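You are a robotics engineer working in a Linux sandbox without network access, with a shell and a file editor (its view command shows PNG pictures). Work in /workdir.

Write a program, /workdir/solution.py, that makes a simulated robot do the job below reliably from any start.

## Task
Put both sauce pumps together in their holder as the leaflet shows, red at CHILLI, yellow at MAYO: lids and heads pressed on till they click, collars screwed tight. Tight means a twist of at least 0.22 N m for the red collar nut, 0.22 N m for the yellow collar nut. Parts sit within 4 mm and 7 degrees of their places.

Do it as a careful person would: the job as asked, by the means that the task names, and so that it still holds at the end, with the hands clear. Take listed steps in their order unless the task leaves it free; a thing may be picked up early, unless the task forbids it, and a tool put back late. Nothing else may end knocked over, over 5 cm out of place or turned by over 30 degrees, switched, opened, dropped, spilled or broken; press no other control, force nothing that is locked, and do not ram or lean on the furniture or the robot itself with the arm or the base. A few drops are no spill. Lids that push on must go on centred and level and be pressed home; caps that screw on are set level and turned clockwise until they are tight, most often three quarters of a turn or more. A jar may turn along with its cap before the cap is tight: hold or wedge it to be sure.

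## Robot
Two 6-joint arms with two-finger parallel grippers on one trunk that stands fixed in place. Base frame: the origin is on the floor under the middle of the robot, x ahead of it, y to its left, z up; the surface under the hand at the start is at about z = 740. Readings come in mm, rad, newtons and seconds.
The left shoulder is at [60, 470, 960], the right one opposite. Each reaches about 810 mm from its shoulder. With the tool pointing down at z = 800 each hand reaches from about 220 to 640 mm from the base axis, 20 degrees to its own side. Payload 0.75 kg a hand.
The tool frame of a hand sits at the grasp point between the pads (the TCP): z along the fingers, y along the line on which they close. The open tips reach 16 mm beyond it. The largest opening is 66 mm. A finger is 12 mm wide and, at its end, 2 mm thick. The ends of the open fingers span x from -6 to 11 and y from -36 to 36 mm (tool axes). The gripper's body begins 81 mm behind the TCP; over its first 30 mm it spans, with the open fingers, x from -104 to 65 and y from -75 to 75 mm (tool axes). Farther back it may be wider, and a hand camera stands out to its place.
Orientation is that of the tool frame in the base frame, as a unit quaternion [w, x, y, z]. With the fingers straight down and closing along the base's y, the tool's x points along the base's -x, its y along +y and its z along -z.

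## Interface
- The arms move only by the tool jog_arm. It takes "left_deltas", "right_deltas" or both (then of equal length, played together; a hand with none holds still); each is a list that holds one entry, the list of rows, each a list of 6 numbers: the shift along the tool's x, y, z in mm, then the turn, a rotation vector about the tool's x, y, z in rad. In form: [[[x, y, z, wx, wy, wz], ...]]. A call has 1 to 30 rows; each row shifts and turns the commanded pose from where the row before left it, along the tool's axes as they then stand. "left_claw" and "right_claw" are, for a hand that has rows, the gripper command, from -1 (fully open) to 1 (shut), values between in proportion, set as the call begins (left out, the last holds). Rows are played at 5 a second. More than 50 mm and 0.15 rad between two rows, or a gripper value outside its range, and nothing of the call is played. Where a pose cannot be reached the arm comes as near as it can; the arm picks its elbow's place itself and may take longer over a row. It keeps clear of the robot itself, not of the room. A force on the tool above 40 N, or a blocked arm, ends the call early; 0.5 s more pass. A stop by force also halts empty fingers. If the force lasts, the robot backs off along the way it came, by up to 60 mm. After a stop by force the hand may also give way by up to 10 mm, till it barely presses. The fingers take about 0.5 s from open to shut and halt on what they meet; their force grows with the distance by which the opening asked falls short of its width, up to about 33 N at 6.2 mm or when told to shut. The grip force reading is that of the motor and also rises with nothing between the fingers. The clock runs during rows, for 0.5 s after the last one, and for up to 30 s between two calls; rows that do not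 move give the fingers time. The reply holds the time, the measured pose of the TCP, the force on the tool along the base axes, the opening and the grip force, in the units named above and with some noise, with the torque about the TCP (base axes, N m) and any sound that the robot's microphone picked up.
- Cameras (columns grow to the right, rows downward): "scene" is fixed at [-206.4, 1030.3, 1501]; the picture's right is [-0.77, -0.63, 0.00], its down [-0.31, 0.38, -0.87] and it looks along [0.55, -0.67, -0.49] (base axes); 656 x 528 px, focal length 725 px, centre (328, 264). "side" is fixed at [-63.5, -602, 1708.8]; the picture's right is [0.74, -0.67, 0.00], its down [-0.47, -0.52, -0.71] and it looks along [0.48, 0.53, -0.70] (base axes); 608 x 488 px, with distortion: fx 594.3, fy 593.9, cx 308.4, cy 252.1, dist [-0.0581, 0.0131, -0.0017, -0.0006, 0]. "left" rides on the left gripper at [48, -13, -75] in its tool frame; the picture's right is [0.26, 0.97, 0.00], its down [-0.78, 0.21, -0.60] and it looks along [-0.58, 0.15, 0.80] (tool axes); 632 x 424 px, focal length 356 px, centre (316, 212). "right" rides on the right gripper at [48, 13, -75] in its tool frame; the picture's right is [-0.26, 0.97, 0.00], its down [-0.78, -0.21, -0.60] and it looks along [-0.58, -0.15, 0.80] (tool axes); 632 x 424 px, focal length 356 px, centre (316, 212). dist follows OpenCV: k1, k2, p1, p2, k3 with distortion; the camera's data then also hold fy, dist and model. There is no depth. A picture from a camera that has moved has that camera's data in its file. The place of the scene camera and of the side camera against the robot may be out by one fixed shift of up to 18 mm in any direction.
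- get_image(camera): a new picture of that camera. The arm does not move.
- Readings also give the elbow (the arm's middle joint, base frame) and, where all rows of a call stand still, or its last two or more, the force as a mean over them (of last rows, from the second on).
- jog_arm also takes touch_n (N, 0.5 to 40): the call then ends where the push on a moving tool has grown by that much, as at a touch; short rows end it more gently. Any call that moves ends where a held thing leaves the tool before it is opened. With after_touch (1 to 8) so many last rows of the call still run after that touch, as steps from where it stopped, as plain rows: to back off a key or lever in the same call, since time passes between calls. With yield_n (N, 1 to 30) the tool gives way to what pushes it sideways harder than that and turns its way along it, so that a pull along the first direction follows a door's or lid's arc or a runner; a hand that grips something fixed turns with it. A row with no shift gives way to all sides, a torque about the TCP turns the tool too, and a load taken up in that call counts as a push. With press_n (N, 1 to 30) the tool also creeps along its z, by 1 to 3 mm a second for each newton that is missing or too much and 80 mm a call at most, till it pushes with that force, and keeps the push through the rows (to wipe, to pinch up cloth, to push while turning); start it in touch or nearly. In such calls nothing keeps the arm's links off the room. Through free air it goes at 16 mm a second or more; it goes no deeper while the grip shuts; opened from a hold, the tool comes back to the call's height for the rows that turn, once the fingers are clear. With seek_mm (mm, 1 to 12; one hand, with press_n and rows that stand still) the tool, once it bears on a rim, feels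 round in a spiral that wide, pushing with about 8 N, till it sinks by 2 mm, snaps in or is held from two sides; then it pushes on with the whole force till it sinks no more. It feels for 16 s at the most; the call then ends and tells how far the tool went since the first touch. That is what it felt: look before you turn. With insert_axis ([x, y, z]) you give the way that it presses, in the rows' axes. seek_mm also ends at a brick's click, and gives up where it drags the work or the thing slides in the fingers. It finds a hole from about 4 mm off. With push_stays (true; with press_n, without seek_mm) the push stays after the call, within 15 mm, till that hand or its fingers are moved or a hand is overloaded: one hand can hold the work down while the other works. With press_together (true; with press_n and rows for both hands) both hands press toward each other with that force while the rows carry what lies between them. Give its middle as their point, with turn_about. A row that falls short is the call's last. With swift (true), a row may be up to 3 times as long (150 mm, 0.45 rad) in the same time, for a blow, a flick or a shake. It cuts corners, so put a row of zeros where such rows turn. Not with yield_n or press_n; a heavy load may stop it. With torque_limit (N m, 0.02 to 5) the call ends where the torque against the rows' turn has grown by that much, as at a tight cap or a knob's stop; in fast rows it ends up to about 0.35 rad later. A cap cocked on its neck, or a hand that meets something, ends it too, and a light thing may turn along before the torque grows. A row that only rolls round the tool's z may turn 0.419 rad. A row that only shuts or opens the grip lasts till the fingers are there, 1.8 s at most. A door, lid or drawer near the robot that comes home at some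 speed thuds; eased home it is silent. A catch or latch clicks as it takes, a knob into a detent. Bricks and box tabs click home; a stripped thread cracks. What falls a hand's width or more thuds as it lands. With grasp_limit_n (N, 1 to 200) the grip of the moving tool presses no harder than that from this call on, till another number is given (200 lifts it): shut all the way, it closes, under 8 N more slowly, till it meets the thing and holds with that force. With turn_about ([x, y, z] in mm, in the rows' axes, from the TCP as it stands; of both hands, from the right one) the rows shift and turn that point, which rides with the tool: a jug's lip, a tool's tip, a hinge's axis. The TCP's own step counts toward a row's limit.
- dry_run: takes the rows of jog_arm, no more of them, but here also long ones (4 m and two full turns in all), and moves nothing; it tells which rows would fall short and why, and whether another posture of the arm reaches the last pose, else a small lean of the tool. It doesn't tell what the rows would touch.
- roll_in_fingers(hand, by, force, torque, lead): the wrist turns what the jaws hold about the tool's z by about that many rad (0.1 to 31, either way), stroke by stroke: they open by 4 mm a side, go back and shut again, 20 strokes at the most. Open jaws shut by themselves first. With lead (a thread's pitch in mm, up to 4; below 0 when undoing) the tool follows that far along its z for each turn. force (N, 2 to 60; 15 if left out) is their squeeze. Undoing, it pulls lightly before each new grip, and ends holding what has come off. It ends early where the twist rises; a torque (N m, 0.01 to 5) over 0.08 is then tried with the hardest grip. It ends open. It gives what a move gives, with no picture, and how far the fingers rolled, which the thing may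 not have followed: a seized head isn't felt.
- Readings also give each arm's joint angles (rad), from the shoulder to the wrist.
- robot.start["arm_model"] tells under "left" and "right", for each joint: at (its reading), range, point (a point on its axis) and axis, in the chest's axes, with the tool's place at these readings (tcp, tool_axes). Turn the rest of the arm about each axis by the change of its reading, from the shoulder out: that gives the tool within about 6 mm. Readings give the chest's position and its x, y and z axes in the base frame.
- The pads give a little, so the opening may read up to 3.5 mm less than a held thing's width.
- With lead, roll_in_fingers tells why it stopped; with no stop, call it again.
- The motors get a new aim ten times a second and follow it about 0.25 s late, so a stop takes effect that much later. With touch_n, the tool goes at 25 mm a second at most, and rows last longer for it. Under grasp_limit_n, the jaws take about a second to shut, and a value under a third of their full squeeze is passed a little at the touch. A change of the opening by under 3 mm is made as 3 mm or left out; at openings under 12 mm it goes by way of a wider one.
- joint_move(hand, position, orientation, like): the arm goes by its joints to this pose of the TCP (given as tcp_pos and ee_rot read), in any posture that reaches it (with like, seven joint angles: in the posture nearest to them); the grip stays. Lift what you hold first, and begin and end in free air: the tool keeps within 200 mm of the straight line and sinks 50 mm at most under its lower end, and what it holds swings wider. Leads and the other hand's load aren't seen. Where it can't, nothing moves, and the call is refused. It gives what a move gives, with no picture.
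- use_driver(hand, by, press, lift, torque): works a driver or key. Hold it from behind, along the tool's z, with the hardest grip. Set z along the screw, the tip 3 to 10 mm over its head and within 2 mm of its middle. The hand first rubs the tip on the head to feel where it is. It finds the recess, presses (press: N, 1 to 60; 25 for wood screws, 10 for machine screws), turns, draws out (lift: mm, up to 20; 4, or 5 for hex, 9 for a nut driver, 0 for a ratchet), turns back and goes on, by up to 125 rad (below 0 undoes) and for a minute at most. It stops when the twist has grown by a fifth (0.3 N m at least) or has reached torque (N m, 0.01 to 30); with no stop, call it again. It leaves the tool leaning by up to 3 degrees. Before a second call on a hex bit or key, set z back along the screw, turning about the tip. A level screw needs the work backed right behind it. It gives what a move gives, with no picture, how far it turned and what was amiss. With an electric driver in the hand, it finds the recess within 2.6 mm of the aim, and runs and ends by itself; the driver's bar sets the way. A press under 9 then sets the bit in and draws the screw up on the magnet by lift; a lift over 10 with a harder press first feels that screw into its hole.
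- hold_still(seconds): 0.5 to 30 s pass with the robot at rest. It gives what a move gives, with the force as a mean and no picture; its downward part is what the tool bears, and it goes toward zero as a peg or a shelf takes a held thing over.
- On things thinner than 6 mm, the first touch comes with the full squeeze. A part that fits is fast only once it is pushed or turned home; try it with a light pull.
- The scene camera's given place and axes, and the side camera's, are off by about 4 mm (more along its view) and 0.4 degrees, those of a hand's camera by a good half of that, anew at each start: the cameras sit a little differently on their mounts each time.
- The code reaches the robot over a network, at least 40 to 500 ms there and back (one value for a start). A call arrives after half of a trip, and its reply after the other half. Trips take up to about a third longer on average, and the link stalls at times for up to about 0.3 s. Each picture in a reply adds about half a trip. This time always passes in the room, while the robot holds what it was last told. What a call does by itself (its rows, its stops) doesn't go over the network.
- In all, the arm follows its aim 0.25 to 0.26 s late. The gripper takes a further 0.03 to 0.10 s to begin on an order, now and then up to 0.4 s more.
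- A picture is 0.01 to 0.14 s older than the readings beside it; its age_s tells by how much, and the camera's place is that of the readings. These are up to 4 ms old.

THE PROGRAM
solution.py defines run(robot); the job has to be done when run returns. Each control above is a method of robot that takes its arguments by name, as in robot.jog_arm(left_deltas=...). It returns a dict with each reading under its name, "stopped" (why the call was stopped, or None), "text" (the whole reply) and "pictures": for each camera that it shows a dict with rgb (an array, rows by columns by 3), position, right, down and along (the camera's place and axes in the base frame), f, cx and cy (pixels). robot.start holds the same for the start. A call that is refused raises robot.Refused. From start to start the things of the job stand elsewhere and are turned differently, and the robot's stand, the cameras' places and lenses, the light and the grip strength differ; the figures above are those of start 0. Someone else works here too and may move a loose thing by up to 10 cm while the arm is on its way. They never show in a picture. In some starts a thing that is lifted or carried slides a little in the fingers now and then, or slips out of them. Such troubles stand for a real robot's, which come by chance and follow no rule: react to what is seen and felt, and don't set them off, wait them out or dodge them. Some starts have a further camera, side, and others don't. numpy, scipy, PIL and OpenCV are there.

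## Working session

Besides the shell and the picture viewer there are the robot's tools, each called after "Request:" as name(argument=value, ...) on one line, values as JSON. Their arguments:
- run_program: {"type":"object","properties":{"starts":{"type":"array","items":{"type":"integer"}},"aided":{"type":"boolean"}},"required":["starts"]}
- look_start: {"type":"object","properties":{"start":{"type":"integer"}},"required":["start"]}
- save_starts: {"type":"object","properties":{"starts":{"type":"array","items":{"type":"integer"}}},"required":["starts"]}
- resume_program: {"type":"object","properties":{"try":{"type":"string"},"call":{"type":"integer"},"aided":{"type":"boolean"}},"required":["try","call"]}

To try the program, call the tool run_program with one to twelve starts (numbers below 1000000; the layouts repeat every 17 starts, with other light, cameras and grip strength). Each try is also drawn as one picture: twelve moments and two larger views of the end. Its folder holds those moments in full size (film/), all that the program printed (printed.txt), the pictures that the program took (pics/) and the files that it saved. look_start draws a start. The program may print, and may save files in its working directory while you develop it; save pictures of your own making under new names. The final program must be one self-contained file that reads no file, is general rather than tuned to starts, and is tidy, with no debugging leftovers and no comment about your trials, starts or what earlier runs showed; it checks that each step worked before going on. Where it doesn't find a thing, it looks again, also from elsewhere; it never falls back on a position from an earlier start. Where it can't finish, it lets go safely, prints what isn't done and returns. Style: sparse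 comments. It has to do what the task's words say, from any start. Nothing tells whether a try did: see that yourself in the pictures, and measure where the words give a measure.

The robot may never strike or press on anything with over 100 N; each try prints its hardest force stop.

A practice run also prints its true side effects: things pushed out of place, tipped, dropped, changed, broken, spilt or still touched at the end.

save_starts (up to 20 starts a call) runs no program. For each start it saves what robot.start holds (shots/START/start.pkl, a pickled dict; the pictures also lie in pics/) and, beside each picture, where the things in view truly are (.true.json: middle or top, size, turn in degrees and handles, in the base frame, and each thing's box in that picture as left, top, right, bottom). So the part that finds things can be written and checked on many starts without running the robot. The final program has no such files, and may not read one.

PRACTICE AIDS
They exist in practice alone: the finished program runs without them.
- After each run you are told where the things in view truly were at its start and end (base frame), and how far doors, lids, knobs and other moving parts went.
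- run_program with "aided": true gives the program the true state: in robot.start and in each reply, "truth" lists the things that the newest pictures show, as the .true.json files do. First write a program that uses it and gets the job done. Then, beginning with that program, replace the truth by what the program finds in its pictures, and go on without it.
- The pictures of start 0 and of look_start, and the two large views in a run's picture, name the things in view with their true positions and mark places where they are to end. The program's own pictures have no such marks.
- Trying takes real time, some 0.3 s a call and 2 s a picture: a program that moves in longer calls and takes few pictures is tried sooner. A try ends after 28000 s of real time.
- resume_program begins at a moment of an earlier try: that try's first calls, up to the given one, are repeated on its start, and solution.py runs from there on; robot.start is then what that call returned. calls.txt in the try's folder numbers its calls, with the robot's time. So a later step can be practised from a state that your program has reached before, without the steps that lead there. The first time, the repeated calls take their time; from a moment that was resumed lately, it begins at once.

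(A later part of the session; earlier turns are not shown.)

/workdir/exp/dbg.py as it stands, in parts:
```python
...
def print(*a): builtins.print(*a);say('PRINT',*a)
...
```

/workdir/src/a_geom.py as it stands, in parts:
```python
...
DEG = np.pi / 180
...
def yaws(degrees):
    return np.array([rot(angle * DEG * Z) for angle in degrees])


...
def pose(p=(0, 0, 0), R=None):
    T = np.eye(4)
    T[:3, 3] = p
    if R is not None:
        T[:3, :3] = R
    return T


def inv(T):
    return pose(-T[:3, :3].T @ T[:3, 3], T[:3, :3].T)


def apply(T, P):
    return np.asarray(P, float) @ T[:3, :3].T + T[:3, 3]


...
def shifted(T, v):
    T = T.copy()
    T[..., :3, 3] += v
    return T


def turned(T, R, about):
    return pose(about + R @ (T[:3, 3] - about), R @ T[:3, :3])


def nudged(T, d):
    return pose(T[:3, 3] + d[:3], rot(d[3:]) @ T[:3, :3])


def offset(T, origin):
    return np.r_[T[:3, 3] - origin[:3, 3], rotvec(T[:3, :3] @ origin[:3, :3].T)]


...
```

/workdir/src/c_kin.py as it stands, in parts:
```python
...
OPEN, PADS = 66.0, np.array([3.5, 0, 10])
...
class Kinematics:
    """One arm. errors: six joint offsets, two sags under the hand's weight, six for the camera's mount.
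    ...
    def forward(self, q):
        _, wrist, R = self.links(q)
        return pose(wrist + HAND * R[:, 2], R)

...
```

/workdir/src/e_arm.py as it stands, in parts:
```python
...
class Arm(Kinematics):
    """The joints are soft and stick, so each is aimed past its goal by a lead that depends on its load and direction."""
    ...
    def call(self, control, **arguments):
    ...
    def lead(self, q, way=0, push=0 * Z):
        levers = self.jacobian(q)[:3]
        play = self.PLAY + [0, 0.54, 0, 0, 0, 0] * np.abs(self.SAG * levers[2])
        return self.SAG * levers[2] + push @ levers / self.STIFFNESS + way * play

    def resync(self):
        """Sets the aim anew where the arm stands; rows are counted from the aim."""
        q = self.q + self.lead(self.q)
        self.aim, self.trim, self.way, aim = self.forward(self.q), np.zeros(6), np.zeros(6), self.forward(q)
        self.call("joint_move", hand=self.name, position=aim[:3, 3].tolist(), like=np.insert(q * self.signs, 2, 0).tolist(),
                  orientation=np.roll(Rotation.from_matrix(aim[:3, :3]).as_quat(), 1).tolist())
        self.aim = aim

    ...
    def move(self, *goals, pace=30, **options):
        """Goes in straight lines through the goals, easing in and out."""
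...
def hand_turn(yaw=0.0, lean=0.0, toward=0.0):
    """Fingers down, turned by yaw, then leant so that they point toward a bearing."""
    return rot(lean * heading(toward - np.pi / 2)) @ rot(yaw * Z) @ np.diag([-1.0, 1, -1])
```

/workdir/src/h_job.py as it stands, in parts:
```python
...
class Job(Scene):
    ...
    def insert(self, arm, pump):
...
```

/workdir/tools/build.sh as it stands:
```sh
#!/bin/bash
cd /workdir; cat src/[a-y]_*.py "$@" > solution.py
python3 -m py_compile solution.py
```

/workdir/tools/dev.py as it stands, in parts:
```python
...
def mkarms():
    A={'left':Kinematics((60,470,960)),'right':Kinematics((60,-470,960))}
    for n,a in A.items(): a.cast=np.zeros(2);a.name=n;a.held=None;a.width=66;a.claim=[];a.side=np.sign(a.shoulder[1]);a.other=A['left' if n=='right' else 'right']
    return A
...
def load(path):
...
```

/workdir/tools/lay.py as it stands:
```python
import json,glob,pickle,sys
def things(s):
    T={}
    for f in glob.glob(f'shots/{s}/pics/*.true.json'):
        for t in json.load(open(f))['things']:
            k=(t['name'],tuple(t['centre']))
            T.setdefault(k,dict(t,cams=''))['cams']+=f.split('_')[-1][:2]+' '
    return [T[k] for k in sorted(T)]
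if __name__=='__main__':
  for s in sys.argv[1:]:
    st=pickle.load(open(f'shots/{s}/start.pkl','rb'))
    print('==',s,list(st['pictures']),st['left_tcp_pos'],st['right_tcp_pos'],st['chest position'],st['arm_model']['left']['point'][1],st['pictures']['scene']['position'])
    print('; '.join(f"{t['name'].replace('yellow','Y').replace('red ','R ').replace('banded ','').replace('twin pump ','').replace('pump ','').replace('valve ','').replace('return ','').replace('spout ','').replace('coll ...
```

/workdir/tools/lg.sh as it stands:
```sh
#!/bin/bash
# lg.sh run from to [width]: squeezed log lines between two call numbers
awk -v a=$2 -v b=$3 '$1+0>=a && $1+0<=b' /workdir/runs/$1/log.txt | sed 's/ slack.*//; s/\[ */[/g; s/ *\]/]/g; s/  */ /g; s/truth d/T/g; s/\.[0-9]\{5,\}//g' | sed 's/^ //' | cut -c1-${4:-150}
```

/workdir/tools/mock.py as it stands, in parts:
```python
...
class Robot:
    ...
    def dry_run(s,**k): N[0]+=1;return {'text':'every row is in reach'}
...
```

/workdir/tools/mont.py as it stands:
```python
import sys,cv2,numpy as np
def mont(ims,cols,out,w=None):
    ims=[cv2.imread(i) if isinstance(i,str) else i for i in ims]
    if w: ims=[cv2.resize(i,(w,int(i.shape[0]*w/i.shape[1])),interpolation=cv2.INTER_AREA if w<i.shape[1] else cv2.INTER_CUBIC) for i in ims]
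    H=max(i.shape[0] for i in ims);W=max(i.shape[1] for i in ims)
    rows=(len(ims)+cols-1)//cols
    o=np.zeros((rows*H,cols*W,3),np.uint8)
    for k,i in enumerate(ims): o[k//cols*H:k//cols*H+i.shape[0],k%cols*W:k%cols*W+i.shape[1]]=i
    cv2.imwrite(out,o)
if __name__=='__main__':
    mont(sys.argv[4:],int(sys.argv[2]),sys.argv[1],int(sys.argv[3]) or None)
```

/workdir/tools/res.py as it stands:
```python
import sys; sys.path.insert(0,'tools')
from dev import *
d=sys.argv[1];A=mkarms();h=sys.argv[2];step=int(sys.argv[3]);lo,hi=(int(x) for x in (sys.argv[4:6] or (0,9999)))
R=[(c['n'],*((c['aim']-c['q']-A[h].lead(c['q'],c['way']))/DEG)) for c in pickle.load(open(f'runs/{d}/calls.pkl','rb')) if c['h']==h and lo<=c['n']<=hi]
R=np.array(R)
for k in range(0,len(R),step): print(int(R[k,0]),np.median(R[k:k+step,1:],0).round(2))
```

```bash
cd /workdir && cat tools/dev.py; sed -i 's/A\[h\].lead(c\[.q.\],c\[.way.\])/Arm.lead(A[h],c["q"],c["way"])/; s/^d=sys.argv\[1\];/Kinematics.SAG,Kinematics.PLAY,Kinematics.STIFFNESS=Arm.SAG,Arm.PLAY,Arm.STIFFNESS;np.set_printoptions(precision=2);d=sys.argv[1];/' tools/res.py; python3 tools/res.py 037_start3 right 60
```

```text
import sys,glob,pickle,time
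sys.path.insert(0,'tools')
for _f in sorted(glob.glob('src/[a-z]_*.py')): exec(compile(open(_f).read(),_f,'exec'))
from mont import mont
from lay import things as lay_things
np.set_printoptions(suppress=True,linewidth=170,precision=2)
def truth_things(ts):
    out=[]
    for t in ts:
        k=t['name'].split()[-1];c=t['name'].split()[0];c=c if c in('red','yellow') else 'grey'
        if t['tilt']>10 and k!='ball': continue
        R=rot(t['yaw']*DEG*Z);p=np.array(t['centre'])-R@SHAPES[k].middle
        p[2]=t['foot_top_z'][0] if k!='ball' else p[2]
        out.append(Thing(k,c,pose(p,R)))
    return out
def draw(v,things,s=1,mask=True):
    o=cv2.resize(v.rgb[...,::-1],None,fx=s,fy=s,interpolation=cv2.INTER_CUBIC)
    if mask: cv2.drawContours(o,[c*s for c in cv2.findContours(v.clear,cv2.RETR_LIST,cv2.CHAIN_APPROX_SIMPLE)[0]],-1,(255,0,255))
    for t in things:
        for u in v.outline(t,things)[1]: cv2.circle(o,tuple(np.rint(((u+.5)*s-.5)*16).astype(int)),10 if s<3 else 16,(0,255,0),-1,cv2.LINE_AA,4)
    return o
def crop(v,t,things,n=400):
    u=v.project(apply(v.frame_of(t)@t.T,t.shape.hull));c=(u.min(0)+u.max(0))/2;s=n/((u.max(0)-u.min(0)).max()*1.05+10)
    M=np.array([[-s,0,n/2+s*c[0]],[0,-s,n/2+s*c[1]]]);o=cv2.warpAffine(v.rgb[...,::-1].copy(),M,(n,n),flags=cv2.INTER_CUBIC)
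    for x in v.outline(t,things,5)[1]: cv2.circle(o,tuple(np.rint((M[:,:2]@x+M[:,2])*16).astype(int)),14,(0,255,0),-1,cv2.LINE_AA,4)
    return o
def crop2(v,ts,things,n=500,pad=40):
    t=ts[0];u=v.project(apply(v.frame_of(t)@t.T,t.shape.hull));u=np.clip(u,0,[632,424]);c=(u.min(0)+u.max(0))/2;s=n/((u.max(0)-u.min(0)).max()*1.1+pad)
    M=np.array([[-s,0,n/2+s*c[0]],[0,-s,n/2+s*c[1]]]);o=cv2.warpAffine((255*(v.rgb[...,::-1]/255)**.7).astype(np.uint8),M,(n,n),flags=cv2.INTER_CUBIC)
    for t,col in zip(ts,[(0,255,0)]+[(255,255,0)]*9):
        for x in v.outline(t,things,5)[1]: cv2.circle(o,tuple(np.rint((M[:,:2]@x+M[:,2])*16).astype(int)),13,col,-1,cv2.LINE_AA,4)
    return o
def mkarms():
    A={'left':Kinematics((60,470,960)),'right':Kinematics((60,-470,960))}
    for n,a in A.items(): a.cast=np.zeros(2);a.name=n;a.held=None;a.width=66;a.claim=[];a.side=np.sign(a.shoulder[1]);a.other=A['left' if n=='right' else 'right']
    return A
def canon(side,j):
    s=-1 if side=='left' else 1
    return np.array([s*j[0],j[1],j[3],s*j[4],j[5],s*j[6]])
def shots(run,cal=2):
    A=mkarms();(A['left'].errors,A['right'].errors),_=pickle.load(open(f'runs/cal{cal}.pkl','rb'))
    out=[]
    for s in pickle.load(open(f'runs/{run}/shots.pkl','rb')):
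        v=View(s['im'],A[s['h']],s['q'],s['w']);v.truth=s['truth'];v.tag=s['tag'];out.append(v)
    return out
def tt(v,kind,near):
    T=[t for t in truth_things(v.truth) if t.kind not in('tray','leaflet')]
    return min((t for t in T if t.kind==kind),key=lambda t:norm(t.middle-near)),T
def survey_views(s,errors=None):
    A=mkarms();arms=list(A.values())
    if errors is not None: arms[0].errors,arms[1].errors=errors
    S=pickle.load(open(glob.glob(f'runs/*_start{s}/shots.pkl')[0],'rb'))[:20]
    return arms,[mkview(A,x) for x in S]
def mkview(A,x):
    a=A[x['h']];a.q,a.width,a.other.q,a.other.width=x['q'],x['w'],x['q2'],x.get('w2',66);return View(x['im'],a)
SC=np.r_[[DEG]*8,1,1,1,[DEG]*3]
def scene(s):
    e,c,T=pickle.load(open(f'runs/scene{s}.pkl','rb'))
    st=pickle.load(open('shots/2/start.pkl','rb'))
    class Rb: start=st
    L,R=Arm(Rb,'left'),Arm(Rb,'right');L.other,R.other=R,L;L.errors,R.errors=e;L.cast,R.cast=c
    S=Scene([L,R]);S.things=[Thing(*t) for t in T]
    for t in S.all('ball'): t.T=t.T@pose(7*Z)
    for a in S.arms: a.q=a.joints_for(S.home(a))
    return S
def load(path):
    D=pickle.load(open(path,'rb'));A=mkarms();d=path.split('dbg/')[0];V=[]
    for a,e,c in zip(A.values(),D['errors'],D['cast']): a.errors,a.cast=e,c
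    for a,e in zip(A.values(),D.get('drift',())): a.drift=e
    K=[]
    for k,c,T,h in D['things']:
        t=Thing(k,c,T);K.append(t)
        if h: t.hand=A[h];A[h].held=t
    for p in D['views']:
        v=View.__new__(View);v.__dict__.update(p);v.arm=A[p['h']];v.arm.q=v.q;v.clear=cv2.imdecode(p['clear'],0)
        if 'other_q' not in p:
            o=v.arm.other;q0=q=o.inverse(p['other_tool'])
            for _ in range(4): q=q0-o.joint_errors(q)
            v.other_q=q
        v.arm.other.q=v.other_q;v.update(np.zeros(6))
        v.rgb=cv2.imread(picfile(d,p['n']))[...,::-1].copy();V.append(v)
    return V,K,[K[i] for i in D['ts']],D
def picfile(d,n):
    calls=[int(l.split()[0]) for l in open(d+'calls.txt') if 'get_image' in l]
    files=sorted((f for f in glob.glob(d+'pics/*.png') if '/000_' not in f),key=lambda f:int(f.split('/')[-1].split('_')[0]))
    return dict(zip(calls[::-1],files[::-1]))[n]
2 [ 0.   -0.02 -0.04  0.01 -0.08  0.01]
237 [-0.04  0.11 -0.18 -0.02 -0.06 -0.1 ]
378 [ 0.05  0.1  -0.22  0.08  0.03 -0.15]
527 [-0.01 -0.13 -0.   -0.11  0.05 -0.03]
677 [-0.11 -0.1  -0.03 -0.07  0.05 -0.08]
838 [-0.02 -0.12  0.15 -0.01 -0.12 -0.06]
966 [-0.1   0.23  0.02  0.16  0.07 -0.27]
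1049 [-0.04  0.15 -0.26 -0.09  0.19 -0.04]
1167 [-0.08 -0.02  0.06 -0.02  0.02 -0.19]
1314 [ 0.09 -0.88  1.13  0.   -0.42 -0.26]
1398 [-0.19 -1.29  2.18 -0.01 -0.51 -0.38]
1614 [-0.26 -1.61  2.32  0.48 -0.4  -0.6 ]
1699 [-0.14 -1.71  2.27  0.72 -0.24 -0.92]
1783 [-0.3  -1.01  1.65  0.93  0.13 -1.22]
1857 [-0.56 -1.11  1.85  0.86  0.16 -1.44]
1962 [-0.61 -1.77  2.28  0.48 -0.22 -1.11]
2030 [-0.5  -2.09  3.85  0.4  -0.89 -1.44]
```

```bash
cd /workdir && cat > /tmp/a.py <<'E'
import sys; sys.path.insert(0,'tools')
from dev import *
Kinematics.SAG,Kinematics.PLAY,Kinematics.STIFFNESS=Arm.SAG,Arm.PLAY,Arm.STIFFNESS;np.set_printoptions(precision=1)
d=sys.argv[1];A=mkarms();h=sys.argv[2];lo,hi=map(int,sys.argv[3:5]);a=A[h]
for c in pickle.load(open(f'runs/{d}/calls.pkl','rb')):
    if c['h']==h and lo<=c['n']<=hi:
        e=c['aim']-Arm.lead(a,c['q'],c['way'])
        print(c['n'],'>'.join(x for x in c['by'][-3:] if x not in('play',)),(c['aim']/DEG).round(),offset(a.forward(e),a.forward(c['q']))/[1,1,1,DEG,DEG,DEG],c['w'])
E
python3 /tmp/a.py 037_start3 right 1306 1375 | sed 's/\[ */[/g; s/  */ /g; s/\.\]/]/g; s/\. / /g'; sed -n 1312,1335p runs/037_start3/calls.txt | cut -c1-200
```

```text
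1308 travel>move>follow [48 30 52 -7 86 31] [0.2 -0.1 -0.5 -0.2 0 0 ] 66.1
1310 travel>move>follow [47 39 50 -3 90 -51] [0.3 -0.6 -0.5 -0.1 0 0.3] 66.1
1311 look>look>wait [47 39 50 -3 90 -51] [0.1 -0.6 -0.8 -0.1 -0 0.3] 66.1
1313 reach_round>move>follow [47 40 54 -3 85 -51] [-0.1 -0 -0.2 -0.1 0 0.2] 66.1
1314 reach_round>move>follow [47 41 57 -3 81 -51] [-0.8 -0.6 0.2 -0 0.2 0.2] 66.1
1315 screw>shut>wait [47 41 57 -3 81 -51] [-0.1 -0.6 1.6 -0.1 -0 0.2] 50.9
1317 screw>move>follow [46 39 60 -3 80 129] [-1 -3 -4.9 0.5 -1.1 -30.9] 50.9
1319 screw>move>follow [46 39 60 -3 80 129] [0.5 -1.6 -4.4 -0.5 0.3 0.2] 50.9
1320 fasten>screw>follow [46 38 59 -4 80 129] [1.2 -0.3 -1.3 0.2 -0.1 0.2] 50.9
1321 screw>rewind>wait [46 38 59 -4 80 129] [-1 -1.8 -1.5 -0.3 0.4 0.2] 65.7
1323 rewind>move>follow [47 41 58 -3 81 -51] [-3.4 2.2 4.9 0.3 -0.2 2.8] 65.7
1325 rewind>move>follow [47 41 58 -3 81 -51] [-2 3.1 8.6 0.6 -0.5 0.7] 65.7
1326 rewind>settle>correct [47 41 56 -3 83 -51] [0.4 4.5 9.9 1.2 -1.1 0.5] 65.7
1327 rewind>settle>correct [47 41 56 -3 82 -51] [3.7 -5.6 3.3 0.3 -0.4 -0.7] 65.7
1328 rewind>settle>correct [46 41 56 -3 83 -50] [-1.9 -4.9 2.1 -0.5 0.4 -0.5] 65.7
1329 screw>shut>wait [46 41 56 -3 83 -50] [-0.9 -4 2.1 -0.3 0.1 0.2] 50.9
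1331 screw>move>follow [46 39 60 -4 80 129] [-2.8 -2 -7.3 0.7 -0.9 -31 ] 50.9
1333 screw>move>follow [46 39 60 -4 80 129] [-0.1 -1.5 -6.7 -0.5 0.3 -0.1] 50.9
1334 fasten>screw>follow [46 38 60 -4 80 129] [1.1 -0.5 -1.3 0 -0.1 0.3] 50.9
1335 screw>rewind>wait [46 38 60 -4 80 129] [-1 -0.8 -1.6 -0.2 0.4 0.3] 66.1
1337 rewind>move>follow [47 41 58 -3 81 -51] [-3.4 1.3 4.9 0.3 -0.2 2.9] 66.1
1339 rewind>move>follow [47 41 58 -3 81 -51] [-3 1.4 7.1 0.4 -0.3 0.7] 66.1
1340 rewind>settle>correct [47 41 56 -3 83 -51] [-0.9 4.1 10.8 1 -1 0.5] 66.1
1341 rewind>settle>correct [47 41 56 -4 83 -50] [-0.1 -3 5.4 0.2 -0.3 -0.3] 66.1
1342 screw>shut>wait [47 41 56 -4 83 -50] [-0.2 -2.7 2.9 0.6 0 0.1] 50.9
1344 screw>move>follow [46 39 60 -3 80 129] [-1.9 -3.4 -8.4 0.2 -0.9 -31.1] 50.9
1346 screw>move>follow [46 39 60 -3 80 129] [-0.1 -4.3 -7.7 -1 0.4 0 ] 50.9
1347 fasten>screw>follow [46 38 60 -4 80 129] [1 -3.2 -2.4 -0.5 0 0.1] 50.9
1348 screw>rewind>wait [46 38 60 -4 80 129] [-1.6 -0.9 -2.7 -0.3 0.2 0.2] 66.1
1350 rewind>move>follow [47 41 58 -4 81 -51] [-3.8 -0.8 7.6 0.4 0.1 2.4] 66.1
1352 rewind>move>follow [47 41 58 -4 81 -51] [-3.2 -0.6 8.8 0.4 -0.1 0.3] 66.1
1353 rewind>settle>correct [47 41 55 -3 83 -51] [-1.8 1.9 11.4 1.2 -0.5 0 ] 66.1
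1354 rewind>settle>correct [47 41 55 -3 83 -50] [-4 -2.1 2.1 -0 0.1 -0.5] 66.1
1355 rewind>settle>correct [47 42 55 -3 84 -50] [-4.2 -2.5 0.7 -0.3 0.3 0.4] 66.1
1356 screw>shut>wait [47 42 55 -3 84 -50] [-3.7 -2.9 2 -0.2 0.1 0.6] 50.5
1358 screw>move>follow [47 39 60 -4 79 129] [-4.1 -3.8 -5.3 1.1 -0.7 -31.2] 50.5
1360 screw>move>follow [47 39 60 -4 79 129] [-1.5 -3.4 -4.8 -0.1 0.6 -0.2] 50.5
1361 fasten>screw>follow [46 38 60 -3 79 129] [-0.3 -2.2 0.7 0 -0.1 0 ] 50.5
1362 screw>rewind>wait [46 38 60 -3 79 129] [-2.4 -3.6 0.5 -0.6 0.3 0.1] 66.1
1364 rewind>move>follow [47 41 58 -4 81 -51] [-3.3 0.5 7.8 0.9 -0.3 2.7] 66.1
1366 rewind>move>follow [47 41 58 -4 81 -51] [-3.3 0.5 7.9 1 -0.4 0.3] 66.1
1367 rewind>settle>correct [47 41 55 -3 83 -51] [-2 2.1 11.7 1.5 -0.7 0.5] 66.1
1368 rewind>settle>correct [47 41 56 -3 83 -51] [-6.1 -4.2 3.3 -0.2 0.2 0.5] 66.1
1369 rewind>settle>correct [47 41 56 -3 83 -51] [-3.3 -1.6 11 0.4 -0.3 0.4] 66.1
1370 screw>shut>wait [47 41 56 -3 83 -51] [-1.5 -0.4 10.9 0.8 -0.9 0.4] 49.4
1372 screw>move>follow [47 39 60 -4 79 129] [-4.4 -2.5 -7.1 1.4 -1 -31.3] 49.4
1374 screw>move>follow [47 39 60 -4 79 129] [-1.2 -1.4 -6.7 0.2 0.4 0.1] 49.4
1375 fasten>screw>follow [46 38 60 -3 79 129] [-0.1 -0.5 -1.3 0.4 -0.2 0.2] 49.4
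1312 1958.4 s get_image
1313 1959.8 s jog_arm
1314 1961.3 s jog_arm
1315 1963.0 s jog_arm
1316 1963.3 s dry_run
1317 1970.0 s jog_arm
1318 1970.1 s dry_run
1319 1972.2 s jog_arm
1320 1973.0 s jog_arm
1321 1974.5 s jog_arm
1322 1974.8 s dry_run
1323 1981.5 s jog_arm
1324 1981.7 s dry_run
1325 1982.6 s jog_arm
1326 1983.5 s jog_arm
1327 1984.4 s jog_arm
1328 1985.3 s jog_arm
1329 1987.0 s jog_arm
1330 1987.3 s dry_run
1331 1994.0 s jog_arm
1332 1994.2 s dry_run
1333 1996.2 s jog_arm
1334 1997.1 s jog_arm
1335 1998.4 s jog_arm
```

```bash
cd /workdir && python3 /tmp/a.py 037_start3 right 1376 1430 | sed 's/\[ */[/g; s/  */ /g; s/\.\]/]/g; s/\. / /g'; for s in 11 12; do for h in left right; do echo $s $h; python3 tools/res.py 037_start$s $h 100 700 9999; done; done
```

```text
1376 screw>rewind>wait [46 38 60 -3 79 129] [-2.3 -2.9 -1.8 -0.4 0.3 0.1] 66.1
1378 rewind>move>follow [47 41 58 -3 80 -51] [-4.4 -1.7 9.2 0.3 -0.3 3.2] 66.1
1380 rewind>move>follow [47 41 58 -3 80 -51] [-4.3 -1.8 9.3 0.3 -0.5 0.8] 66.1
1381 rewind>settle>correct [47 41 54 -3 84 -51] [-2.7 0.1 14.5 0.9 -0.9 0.6] 66.1
1382 rewind>settle>correct [47 41 55 -3 84 -51] [-7.7 -4.9 4.3 -0.4 0.3 0.5] 66.1
1383 rewind>settle>correct [47 41 55 -3 84 -51] [-4.7 -1.6 9.4 0.5 -0.5 0 ] 66.1
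1384 screw>shut>wait [47 41 55 -3 84 -51] [-2.3 -2.8 9.3 0.5 -0.7 0.8] 49.8
1386 screw>move>follow [46 39 61 -4 79 129] [-5.5 -1.5 -10.5 1.1 -1.1 -31.1] 49.8
1388 screw>move>follow [46 39 61 -4 79 129] [-2.5 -1.2 -10.3 -0.1 0.1 0.5] 49.8
1389 fasten>screw>follow [47 38 60 -4 79 129] [-0.8 -0.5 -4.9 0.5 -0.1 0.3] 49.8
1390 screw>rewind>wait [47 38 60 -4 79 129] [-2.6 -3.5 -5.2 -0.2 0.5 0.2] 65.7
1392 rewind>move>follow [47 41 58 -3 80 -51] [-5.1 -2.4 12.3 0.4 -0.4 2.7] 65.7
1394 rewind>move>follow [47 41 58 -3 80 -51] [-4.6 -2.1 13.3 0.4 -0.6 0.7] 65.7
1395 rewind>settle>correct [47 38 59 -3 80 -51] [-5.9 -2.1 18.5 1.1 -0.8 0.9] 65.7
1396 rewind>settle>correct [47 38 59 -2 80 -52] [-5.5 -2.7 3.4 0.1 0.3 0.8] 65.7
1397 rewind>settle>correct [47 38 59 -3 80 -52] [-4.4 -3.3 3.1 -0 -0 0.5] 65.7
1398 screw>shut>wait [47 38 59 -3 80 -52] [-3.4 -3.3 1.7 0.2 0.1 0.1] 51.3
1400 screw>move>follow [46 39 61 -4 79 129] [-6.7 -2.8 -10.1 1.3 -1.1 -31.1] 50.9
1402 screw>move>follow [46 39 61 -4 79 129] [-3.3 -2.6 -9.8 -0.2 0.3 0.2] 50.9
1403 fasten>screw>follow [46 39 60 -4 79 129] [-2 -1.7 -4.5 0.3 -0.2 0.5] 50.9
1404 screw>open_and_rise>wait [46 39 60 -4 79 129] [-4.1 -3.4 -4.6 -0.1 0.4 0.2] 66.1
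1405 open_and_rise>move>follow [46 38 51 -3 89 129] [-4.4 -5.8 -3.3 -0.7 0.6 -0.1] 66.1
1406 look>look>wait [46 38 51 -3 89 129] [-4.5 -5.9 -3.6 -0.7 0.6 -0.1] 66.1
1414 travel>move>follow [46 23 54 -3 101 129] [-3.9 -5.4 4.9 -0.1 0.1 -0 ] 66.1
1416 travel>move>follow [-1 -18 111 -3 85 0] [-2.1 -8.4 3.9 -0.2 0.4 0.4] 66.1
1418 travel>move>follow [28 29 85 42 64 84] [-3.9 -6.4 3 0.1 0.1 0.2] 0.0
1419 touch>settle>correct [27 27 87 42 64 84] [-5 -12.8 11.5 0.2 -0.7 0 ] 0.0
1420 touch>settle>correct [27 26 87 42 64 83] [-4.1 -6.5 3.7 -0.3 0 0.3] 0.0
1421 touch>settle>correct [27 26 87 41 64 83] [-4.7 -6.8 3 -0.5 0.2 0.6] 0.0
1422 touch>move>follow [27 31 88 43 61 80] [-5.3 -5.3 3.4 -0.3 0 0.9] 0.0
1423 touch>settle>correct [27 31 88 42 62 80] [-3.5 -4.9 6.7 -0.2 -0.6 0.6] 0.0
1424 touch>settle>correct [27 29 88 43 61 80] [-1.3 -2 18.2 1.1 -1.5 0 ] 0.0
1425 touch>descend>follow [27 32 89 44 60 78] [-7.6 -6 -2 -0.8 0.4 1 ] 0.0
1426 tighten>bear_down>follow [27 33 88 44 59 79] [-5 -6 -5.4 -1.2 0.1 0.5] 0.0
1427 tighten>bear_down>follow [28 32 88 43 59 79] [-7.1 -8 -10.9 -1.5 0.9 0.7] 0.0
1428 tighten>bear_down>follow [28 32 89 43 59 79] [-7.8 -9.5 -16.3 -2.1 1.1 0.7] 0.0
1429 tighten>bear_down>follow [28 32 89 42 59 79] [-8.8 -11.3 -21.9 -2.6 1.6 0.7] 0.0
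1430 tighten>bear_down>follow [27 33 89 42 58 79] [-10.4 -12.8 -27.2 -3.1 1.8 1.1] 0.0
11 left
710 [-0.14 -0.17  0.22  0.26 -0.02 -0.27]
906 [-0.23 -0.3   0.1   0.5   0.1  -0.47]
1117 [-0.43  0.17 -0.69  0.59  0.81 -0.67]
1440 [-0.43  0.23 -0.68  0.28  0.63 -0.35]
11 right
700 [-0.1  -0.29  0.71  0.01 -0.01  0.01]
1097 [-0.14 -0.96  1.5   0.22 -0.8  -0.32]
1238 [-0.33 -0.75  1.58  0.28 -0.66 -0.56]
1534 [-0.32 -1.08  1.62  0.29 -0.8  -0.26]
1670 [-0.42 -0.77  1.65  0.4  -0.73 -0.4 ]
12 left
700 [ 0.03 -0.1   0.36  0.11 -0.29 -0.24]
892 [-0.04  0.99 -1.11  0.19  0.1  -0.38]
1045 [-0.07  1.07 -0.52  0.11 -0.03 -0.31]
1491 [-0.13  0.79 -0.68  0.3  -0.45 -0.36]
12 right
709 [ 0.2   0.32 -0.45  0.3   0.3   0.05]
1097 [ 0.13  0.34 -0.47  0.29  0.16  0.06]
1248 [ 0.23  0.7  -0.99  0.11  0.27  0.41]
1441 [ 0.15  0.97 -1.29  0.45  0.7   0.09]
```

```bash
cd /workdir && python3 /tmp/a.py 037_start11 right 960 1066 | sed 's/\[ */[/g; s/  */ /g; s/\.\]/]/g; s/\. / /g'; python3 tools/res.py 037_start11 right 25 500 970
```

```text
965 travel>move>follow [77 25 74 -56 63 90] [-0.1 -2.3 1 0.3 -0.1 0.1] 65.6
966 travel>move>follow [74 47 60 -59 58 95] [-0.7 -2.7 1 0.2 -0 0 ] 65.6
967 look>look>wait [74 47 60 -59 58 95] [-1.5 -3.2 0.6 0 -0 0.1] 65.6
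971 travel>move>follow [76 24 74 -56 64 89] [-3.4 -2.4 1.6 0.2 0.1 0.5] 65.6
973 travel>move>follow [-2 -18 111 0 83 -3] [0.5 -3.4 0.5 0.3 -0.1 0.1] 65.6
975 travel>move>follow [68 25 72 -45 55 -112] [-80 217.8 -5.5 -28.3 -17.3 59.3] 0.0
977 travel>move>follow [68 25 72 -45 55 -112] [-1.6 -2.3 0.7 0.2 0 0.3] 0.0
978 travel>move>follow [66 46 58 -48 49 -106] [-0.9 -1.1 0.9 0.4 0.2 0.1] 0.0
979 touch>move>follow [66 48 60 -51 46 -102] [-1.5 -2 1.6 0.5 0.1 0.1] 0.0
980 touch>settle>correct [66 46 61 -51 46 -102] [-0.4 -0.6 21.5 1.9 -0.7 0.1] 0.0
981 touch>settle>correct [66 45 61 -51 46 -102] [-1 -2.3 -0.5 0.2 0.1 -0 ] 0.0
982 touch>settle>correct [65 45 61 -51 46 -102] [-0.9 -2.2 -0.9 0.1 0.3 0.2] 0.0
983 touch>descend>follow [65 48 62 -51 45 -101] [-3 -0.9 -1.5 0.5 0.7 0.1] 0.0
984 touch>descend>follow [66 49 62 -52 44 -100] [-3.7 -4.1 -8.1 -0.4 1.2 -0.3] 0.0
985 tighten>bear_down>follow [66 50 62 -52 45 -100] [-2.1 -8 -17.4 -1.2 1.8 -0.8] 0.0
986 tighten>bear_down>follow [66 50 62 -51 45 -100] [-3.1 -11.4 -26.5 -2 2.5 -1.1] 0.0
987 tighten>bear_down>follow [66 49 62 -50 45 -100] [-2.6 -14.1 -36.3 -3 2.5 -1.1] 0.0
988 tighten>bear_down>follow [65 51 63 -50 46 -100] [-3.9 -17.2 -44.2 -3.3 3.8 -1.6] 0.0
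989 tighten>bear_down>follow [65 52 63 -50 46 -100] [-5.3 -21.2 -53.4 -4.1 4.4 -2.1] 0.0
990 tighten>bear_down>follow [65 53 63 -49 46 -100] [-6.6 -25.4 -62.5 -4.9 5.1 -2.4] 0.0
991 tighten>bear_down>follow [65 51 63 -49 46 -100] [-6.1 -24.8 -62.8 -4.9 4.8 -2.3] 0.0
992 tighten>bear_down>follow [65 51 63 -49 46 -100] [-5.9 -24.4 -62.4 -5.2 4.6 -1.9] 0.0
1046 tighten>move>follow [66 43 57 -47 50 -108] [-1.1 -2.5 0.1 0.1 -0.2 0.2] 0.0
1047 look>look>wait [66 43 57 -47 50 -108] [-1.3 -2.7 -0.9 0 -0.1 0.3] 0.0
1055 travel>move>follow [67 24 52 -38 69 -125] [-2.6 -1.7 0.4 0 0.3 0.4] 65.9
1057 travel>move>follow [13 34 86 16 65 -123] [0.6 -0.2 2.1 0.4 -0.1 0.1] 65.9
1058 look>look>wait [13 34 86 16 65 -123] [0.7 -0.3 2.3 0.3 -0.1 0.3] 65.9
1060 reach_round>move>follow [13 38 87 17 60 -124] [1.3 -0.4 2.7 0.6 -0.1 0.1] 65.9
1061 reach_round>settle>correct [13 37 87 17 60 -124] [5.4 -1.1 11.9 0.6 -1.3 -0.1] 65.9
1062 reach_round>settle>correct [13 36 87 17 60 -124] [4.3 -1.3 5.1 0.2 -0.7 -0 ] 65.9
1063 reach_round>settle>correct [13 35 87 17 60 -125] [3.2 -1.4 3.6 0.2 -0.4 -0.1] 65.9
1064 reach_round>settle>correct [13 35 88 18 60 -125] [1.4 -1.6 2 0.2 -0.1 -0.2] 65.9
1065 reach_round>settle>correct [13 35 88 18 60 -125] [0.8 -1.5 1.3 0.2 -0.1 -0.2] 65.9
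1066 reach_round>move>follow [13 40 87 18 58 -125] [-4.8 -2.4 -14.4 -0.5 0.7 0.4] 65.9
500 [-0.08 -0.18  0.1  -0.03 -0.06 -0.37]
546 [-0.08 -0.09  0.09 -0.05 -0.24 -0.11]
622 [ 0.1  -0.19  0.58  0.23 -0.2  -0.25]
658 [-0.11 -0.29  0.61  0.39 -0.2  -0.57]
702 [-0.03 -0.31  0.62  0.05 -0.09 -0.06]
789 [-0.01 -0.67  0.81 -0.03  0.11  0.23]
```

```bash
cd /workdir && tools/lg.sh 037_start11 1052 1100 150 | head -20; cat > exp/drift.py <<'E'

def run(robot):
    J=Job(robot);a=J.arms[1];np.set_printoptions(suppress=True,precision=2)
    a.resync();T=pose((400,-300,950),hand_turn(-90*DEG));a.move(T)
    path=np.array([turned(T,R,apply(T,PADS)) for R in yaws(np.linspace(0,140,29))]);path=shifted(path,np.linspace(0*Z,-1.2*Z,29))
    def cyc(dec,n=8):
        a.resync();a.move(T);S=a.aim.copy();P=S@inv(T)@path;out=[]
        for k in range(n+1):
            for pp in (P[1:],P[::-1][1::1][1::2] if False else P[::-1][1:][np.r_[0:27:1,27]][::1]):
                rows=[]
                for to in pp:
                    r=offset(inv(a.aim)@to,pose())
                    if dec: r=np.r_[r[:3].round(dec[0]),r[3:].round(dec[1])]
                    rows.append(r.tolist());a.aim=a.aim@nudged(pose(),r)
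                a.call('jog_arm',right_deltas=[rows])
            if k==0: first=a.forward(a.q)
            else: out.append(offset(a.forward(a.q),first)/[1,1,1,DEG,DEG,DEG])
        print(dec,out[3],out[-1])
    cyc(None);cyc((1,3));cyc((2,4))
    print(robot.dry_run(right_deltas=[[[1.23456,0,0,0.0123456,0,0]]]))
E
tools/build.sh exp/drift.py
```

```text
1052 match red nut 0.73 d[-0.6 -2.3 0. -1.1 0.1 -3.6] T[5.8 1.7 -0.2] y-150 t0
1052 confirm red nut (0) True
1052 fit nut 0.53/259 d[-0.5 -3.7 -0.4 -1.1 0.1 -3.6] | holder 0.73/74 d[0.9 0. 0. 0. 0. -0.3] | jar 0.89/111 d[-2.3 -3.3 0. -0.4 0.2 -0.] | lid 0.86/
1052 nut T1 T[5.7 3. 0.2] y-150 t0 | holder T0 T[5.8 1.3 -0.1] y-115 t0 | jar T0 T[5.8 1. -0.8] y-173 t0 | lid T1 T[5.7 0.9 -0.4] y-80 t0 | barrel T1 
1052 match red nut 0.73 d[-0. 1.3 0.4 0.1 -0. 0.5] T[5.8 1.7 -0.2] y-150 t0
1052 confirm red nut (0) True
1052 check_seat right red nut (6) True [-0.5 0.2 0.2 -0.5 0.3 52.8]
1052 install yellow nut [t=1477]
1052 take right yellow nut 
1059 match yellow nut 0.64 d[-0.3 -0.3 -0. 0.1 0. -1.2] T[6.8 1.7 -0.8] y163 t0
1059 confirm yellow nut (0) True
1065 settle (5) [0. 0.2 -1.3 -0.4 0.6 0.2]
1066 PRINT the right arm does not get to its goal; trying again
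1066 back_off 
1067 locate yellow nut 
1083 fit tray 0.53/106 d[-0.9 0.1 0. 0. -0. 0.3] | tray 0.64/824 d[0.5 -0.3 0. -0.1 -0.1 -0.2]
1083 tray T0 | tray T0 
1083 match yellow nut 0.09 d[8. -6.3 -0. 0. 0. -0.6] T[-21.2 -1. -0.8] y162 t0
1083 confirm yellow nut (0) False
1083 best (0) yellow nut [470.5 -325.2 759.5] [-34. -5.]
```

Request:
run_program(starts=[3], aided=true)

```text
start 3: the program ran to its end; ended at 352 s after 64 calls; force stops 0; side effects: none; picture: runs/038_start3/film.png
truly, at the start (base frame, mm): twin pump holder middle [489.0, -72.0, 767.0], turned 18.0 degrees; red banded jar middle [711.0, 421.0, 803.0], turned -90.0 degrees; pump barrel middle [593.0, 461.0, 772.0], turned -168.0 degrees; valve ball middle [533.0, 213.0, 747.0], turned -150.0 degrees; return spring middle [637.0, 281.0, 772.0], turned -173.0 degrees; red plunger middle [616.0, -325.0, 786.0], turned -90.0 degrees; yellow banded jar middle [711.0, -269.0, 803.0], turned -90.0 degrees; pump barrel middle [616.0, -255.0, 812.0], turned -90.0 degrees; valve ball middle [464.0, -316.0, 764.0], turned 62.0 degrees; return spring middle [605.0, -473.0, 750.0], turned 177.0 degrees; yellow plunger middle [579.0, 327.0, 786.0], turned 168.0 degrees; red jar lid middle [711.0, -381.0, 762.0], turned -90.0 degrees; red collar nut middle [516.0, 433.0, 759.0], turned -90.0 degrees; red spout head middle [433.0, 228.0, 753.0], turned 57.0 degrees; yellow jar lid middle [711.0, 309.0, 762.0], turned -90.0 degrees; yellow collar nut middle [550.0, -284.0, 759.0], turned -12.0 degrees
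truly, at the end (base frame, mm): twin pump holder middle [489.0, -72.0, 767.0], turned 18.0 degrees; red banded jar middle [711.0, 421.0, 803.0], turned -90.0 degrees; pump barrel middle [593.0, 461.0, 772.0], turned -168.0 degrees; valve ball middle [533.0, 213.0, 747.0], turned -150.0 degrees; return spring middle [637.0, 281.0, 772.0], turned -173.0 degrees; red plunger middle [616.0, -325.0, 786.0], turned -90.0 degrees; yellow banded jar middle [711.0, -269.0, 803.0], turned -90.0 degrees; pump barrel middle [616.0, -255.0, 812.0], turned -90.0 degrees; valve ball middle [464.0, -316.0, 764.0], turned 62.0 degrees; return spring middle [605.0, -473.0, 750.0], turned 177.0 degrees; yellow plunger middle [579.0, 327.0, 786.0], turned 168.0 degrees; red jar lid middle [711.0, -381.0, 762.0], turned -90.0 degrees; red collar nut middle [516.0, 433.0, 759.0], turned -90.0 degrees; red spout head middle [433.0, 228.0, 753.0], turned 57.0 degrees; yellow jar lid middle [711.0, 309.0, 762.0], turned -90.0 degrees; yellow collar nut middle [550.0, -284.0, 759.0], turned -12.0 degrees
.12]
(2, 4) [ 1.83 -0.05  0.98  0.08  0.08 -0.05] [ 4.13 -1.5   0.65  0.07  0.09 -0.04]
{'stopped': None, 'text': 'every row is in reach', 'every row is in reach': '', 'truth': [{'name': 'twin pump holder', 'centre': [489.0, -72.0, 767.0], 'size': [236.0, 120.0, 55.0], 'yaw': 18.0, 'tilt': 0, 'foot_top_z': [740.0, 795.0]}, {'name': 'red banded jar', 'centre': [711.0, 421.0, 803.0], 'size': [84.0, 84.0, 110.0], 'yaw': -90.0, 'tilt': 0, 'foot_top_z': [748.0, 858.0]}, {'name': 'pump barrel', 'centre': [593.0, 461.0, 772.0], 'size': [39.0, 39.0, 129.0], 'yaw': -168.0, 'tilt': 90, 'foot_top_z': [751.0, 793.0]}, {'name': 'valve ball', 'centre': [533.0, 213.0, 747.0], 'size': [14.0, 14.0, 14.0], 'yaw':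 -150.0, 'tilt': 0, 'foot_top_z': [740.0, 754.0]}, {'name': 'return spring', 'centre': [637.0, 281.0, 772.0], 'size': [21.0, 21.0, 48.0], 'yaw': -173.0, 'tilt': 0, 'foot_top_z': [748.0, 796.0]}, {'name': 'red plunger', 'centre': [616.0, -325.0, 786.0], 'size': [22.0, 22.0, 76.0], 'yaw': -90.0, 'tilt': 0, 'foot_top_z': [748.0, 824.0]}, {'name': 'yellow banded jar', 'centre': [711.0, -269.0, 803.0], 'size': [84.0, 84.0, 110.0], 'yaw': -90.0, 'tilt': 0, 'foot_top_z': [748.0, 858.0]}, {'name': 'pump barrel', 'centre': [616.0, -255.0, 812.0], 'size': [39.0, 39.0, 129.0], 'yaw': -90.0, 'tilt': 0, 'foot_top_z': [748.0, 877.0]}, {'name': 'valve ball', 'centre': [464.0, -316.0, 764.0], 'size': [14.0, 14.0, 14.0], 'yaw': 62.0, 'tilt': 0, 'foot_top_z': [757.0, 771.0]}, {'name': 'return spring', 'centre': [605.0, -473.0, 750.0], 'size': [21.0, 21.0, 48.0], 'yaw': 177.0, 'tilt': 90, 'foot_top_z': [736.0, 764.0]}, {'name': 'yellow plunger', 'centre': [579.0, 327.0, 786.0], 'size': [22.0, 22.0, 76.0], 'yaw': 168.0, 'tilt': 0, 'foot_top_z': [748.0, 824.0]}, {'name': 'red jar lid', 'centre': [711.0, -381.0, 762.0], 'size': [88.0, 88.0, 28.0], 'yaw': -90.0, 'tilt': 0, 'foot_top_z': [748.0, 776.0]}, {'name': 'red collar nut', 'centre': [516.0, 433.0, 759.0], 'size': [52.0, 52.0, 23.0], 'yaw': -90.0, 'tilt': 0, 'foot_top_z': [748.0, 771.0]}, {'name': 'red spout head', 'centre': [433.0, 228.0, 753.0], 'size': [36.0, 75.0, 27.0], 'yaw': 57.0, 'tilt': 0, 'foot_top_z': [740.0, 767.0]}, {'name': 'yellow jar lid', 'centre': [711.0, 309.0, 762.0], 'size': [88.0, 88.0, 28.0], 'yaw': -90.0, 'tilt': 0, 'foot_top_z': [748.0, 776.0]}, {'name': 'yellow collar nut', 'centre': [550.0, -284.0, 759.0], 'size': [52.0, 52.0, 23.0], 'yaw': -12.0, 'tilt': 0, 'foot_top_z': [748.0, 771.0]}], 'pictures': {}}
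```

```bash
cd /workdir && head -3 runs/038_start3/printed.txt | cut -c1-200; tools/lg.sh 037_start11 1083 1125 150 | head -20
```

```text
None [ 1.41 -1.55 -1.25  0.01  0.19  0.3 ] [ 4.48 -1.24  0.93  0.29 -0.11  0.15]
(1, 3) [ 0.07  0.41  0.85  0.09  0.05 -0.16] [ 0.44  0.12 -0.04 -0.01 -0.   -0.12]
(2, 4) [ 1.83 -0.05  0.98  0.08  0.08 -0.05] [ 4.13 -1.5   0.65  0.07  0.09 -0.04]
1083 fit tray 0.53/106 d[-0.9 0.1 0. 0. -0. 0.3] | tray 0.64/824 d[0.5 -0.3 0. -0.1 -0.1 -0.2]
1083 tray T0 | tray T0 
1083 match yellow nut 0.09 d[8. -6.3 -0. 0. 0. -0.6] T[-21.2 -1. -0.8] y162 t0
1083 confirm yellow nut (0) False
1083 best (0) yellow nut [470.5 -325.2 759.5] [-34. -5.]
1099 fit tray 0.00/0 d[0. 0. 0. 0. 0. 0.] | tray 0.70/785 d[0. -0.6 0. -0. 0. -0.1]
1099 tray T0 | tray T0 
1099 match yellow nut 0.74 d[-0.3 0.3 -0. 0.1 0.1 -0.5] T[6.8 1.9 -0.5] y162 t0
1099 confirm yellow nut (0) True
1099 take right yellow nut 
1102 match yellow nut 0.70 d[0.3 0.1 0. 0.1 0.1 -2.1] T[6.5 1.9 -0.5] y162 t0
1102 confirm yellow nut (0) True
1103 settle (0) [-0.8 0.1 1.2 0.7 -0.4 -0.1]
1106 settle (2) [0.4 0.6 0.2 0.8 -0.5 0.5]
1106 reach_round right (4) lean 17 miss [0.4 0.6 0.3]
1107 shut right (1) 49.3
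1108 insert right 
```

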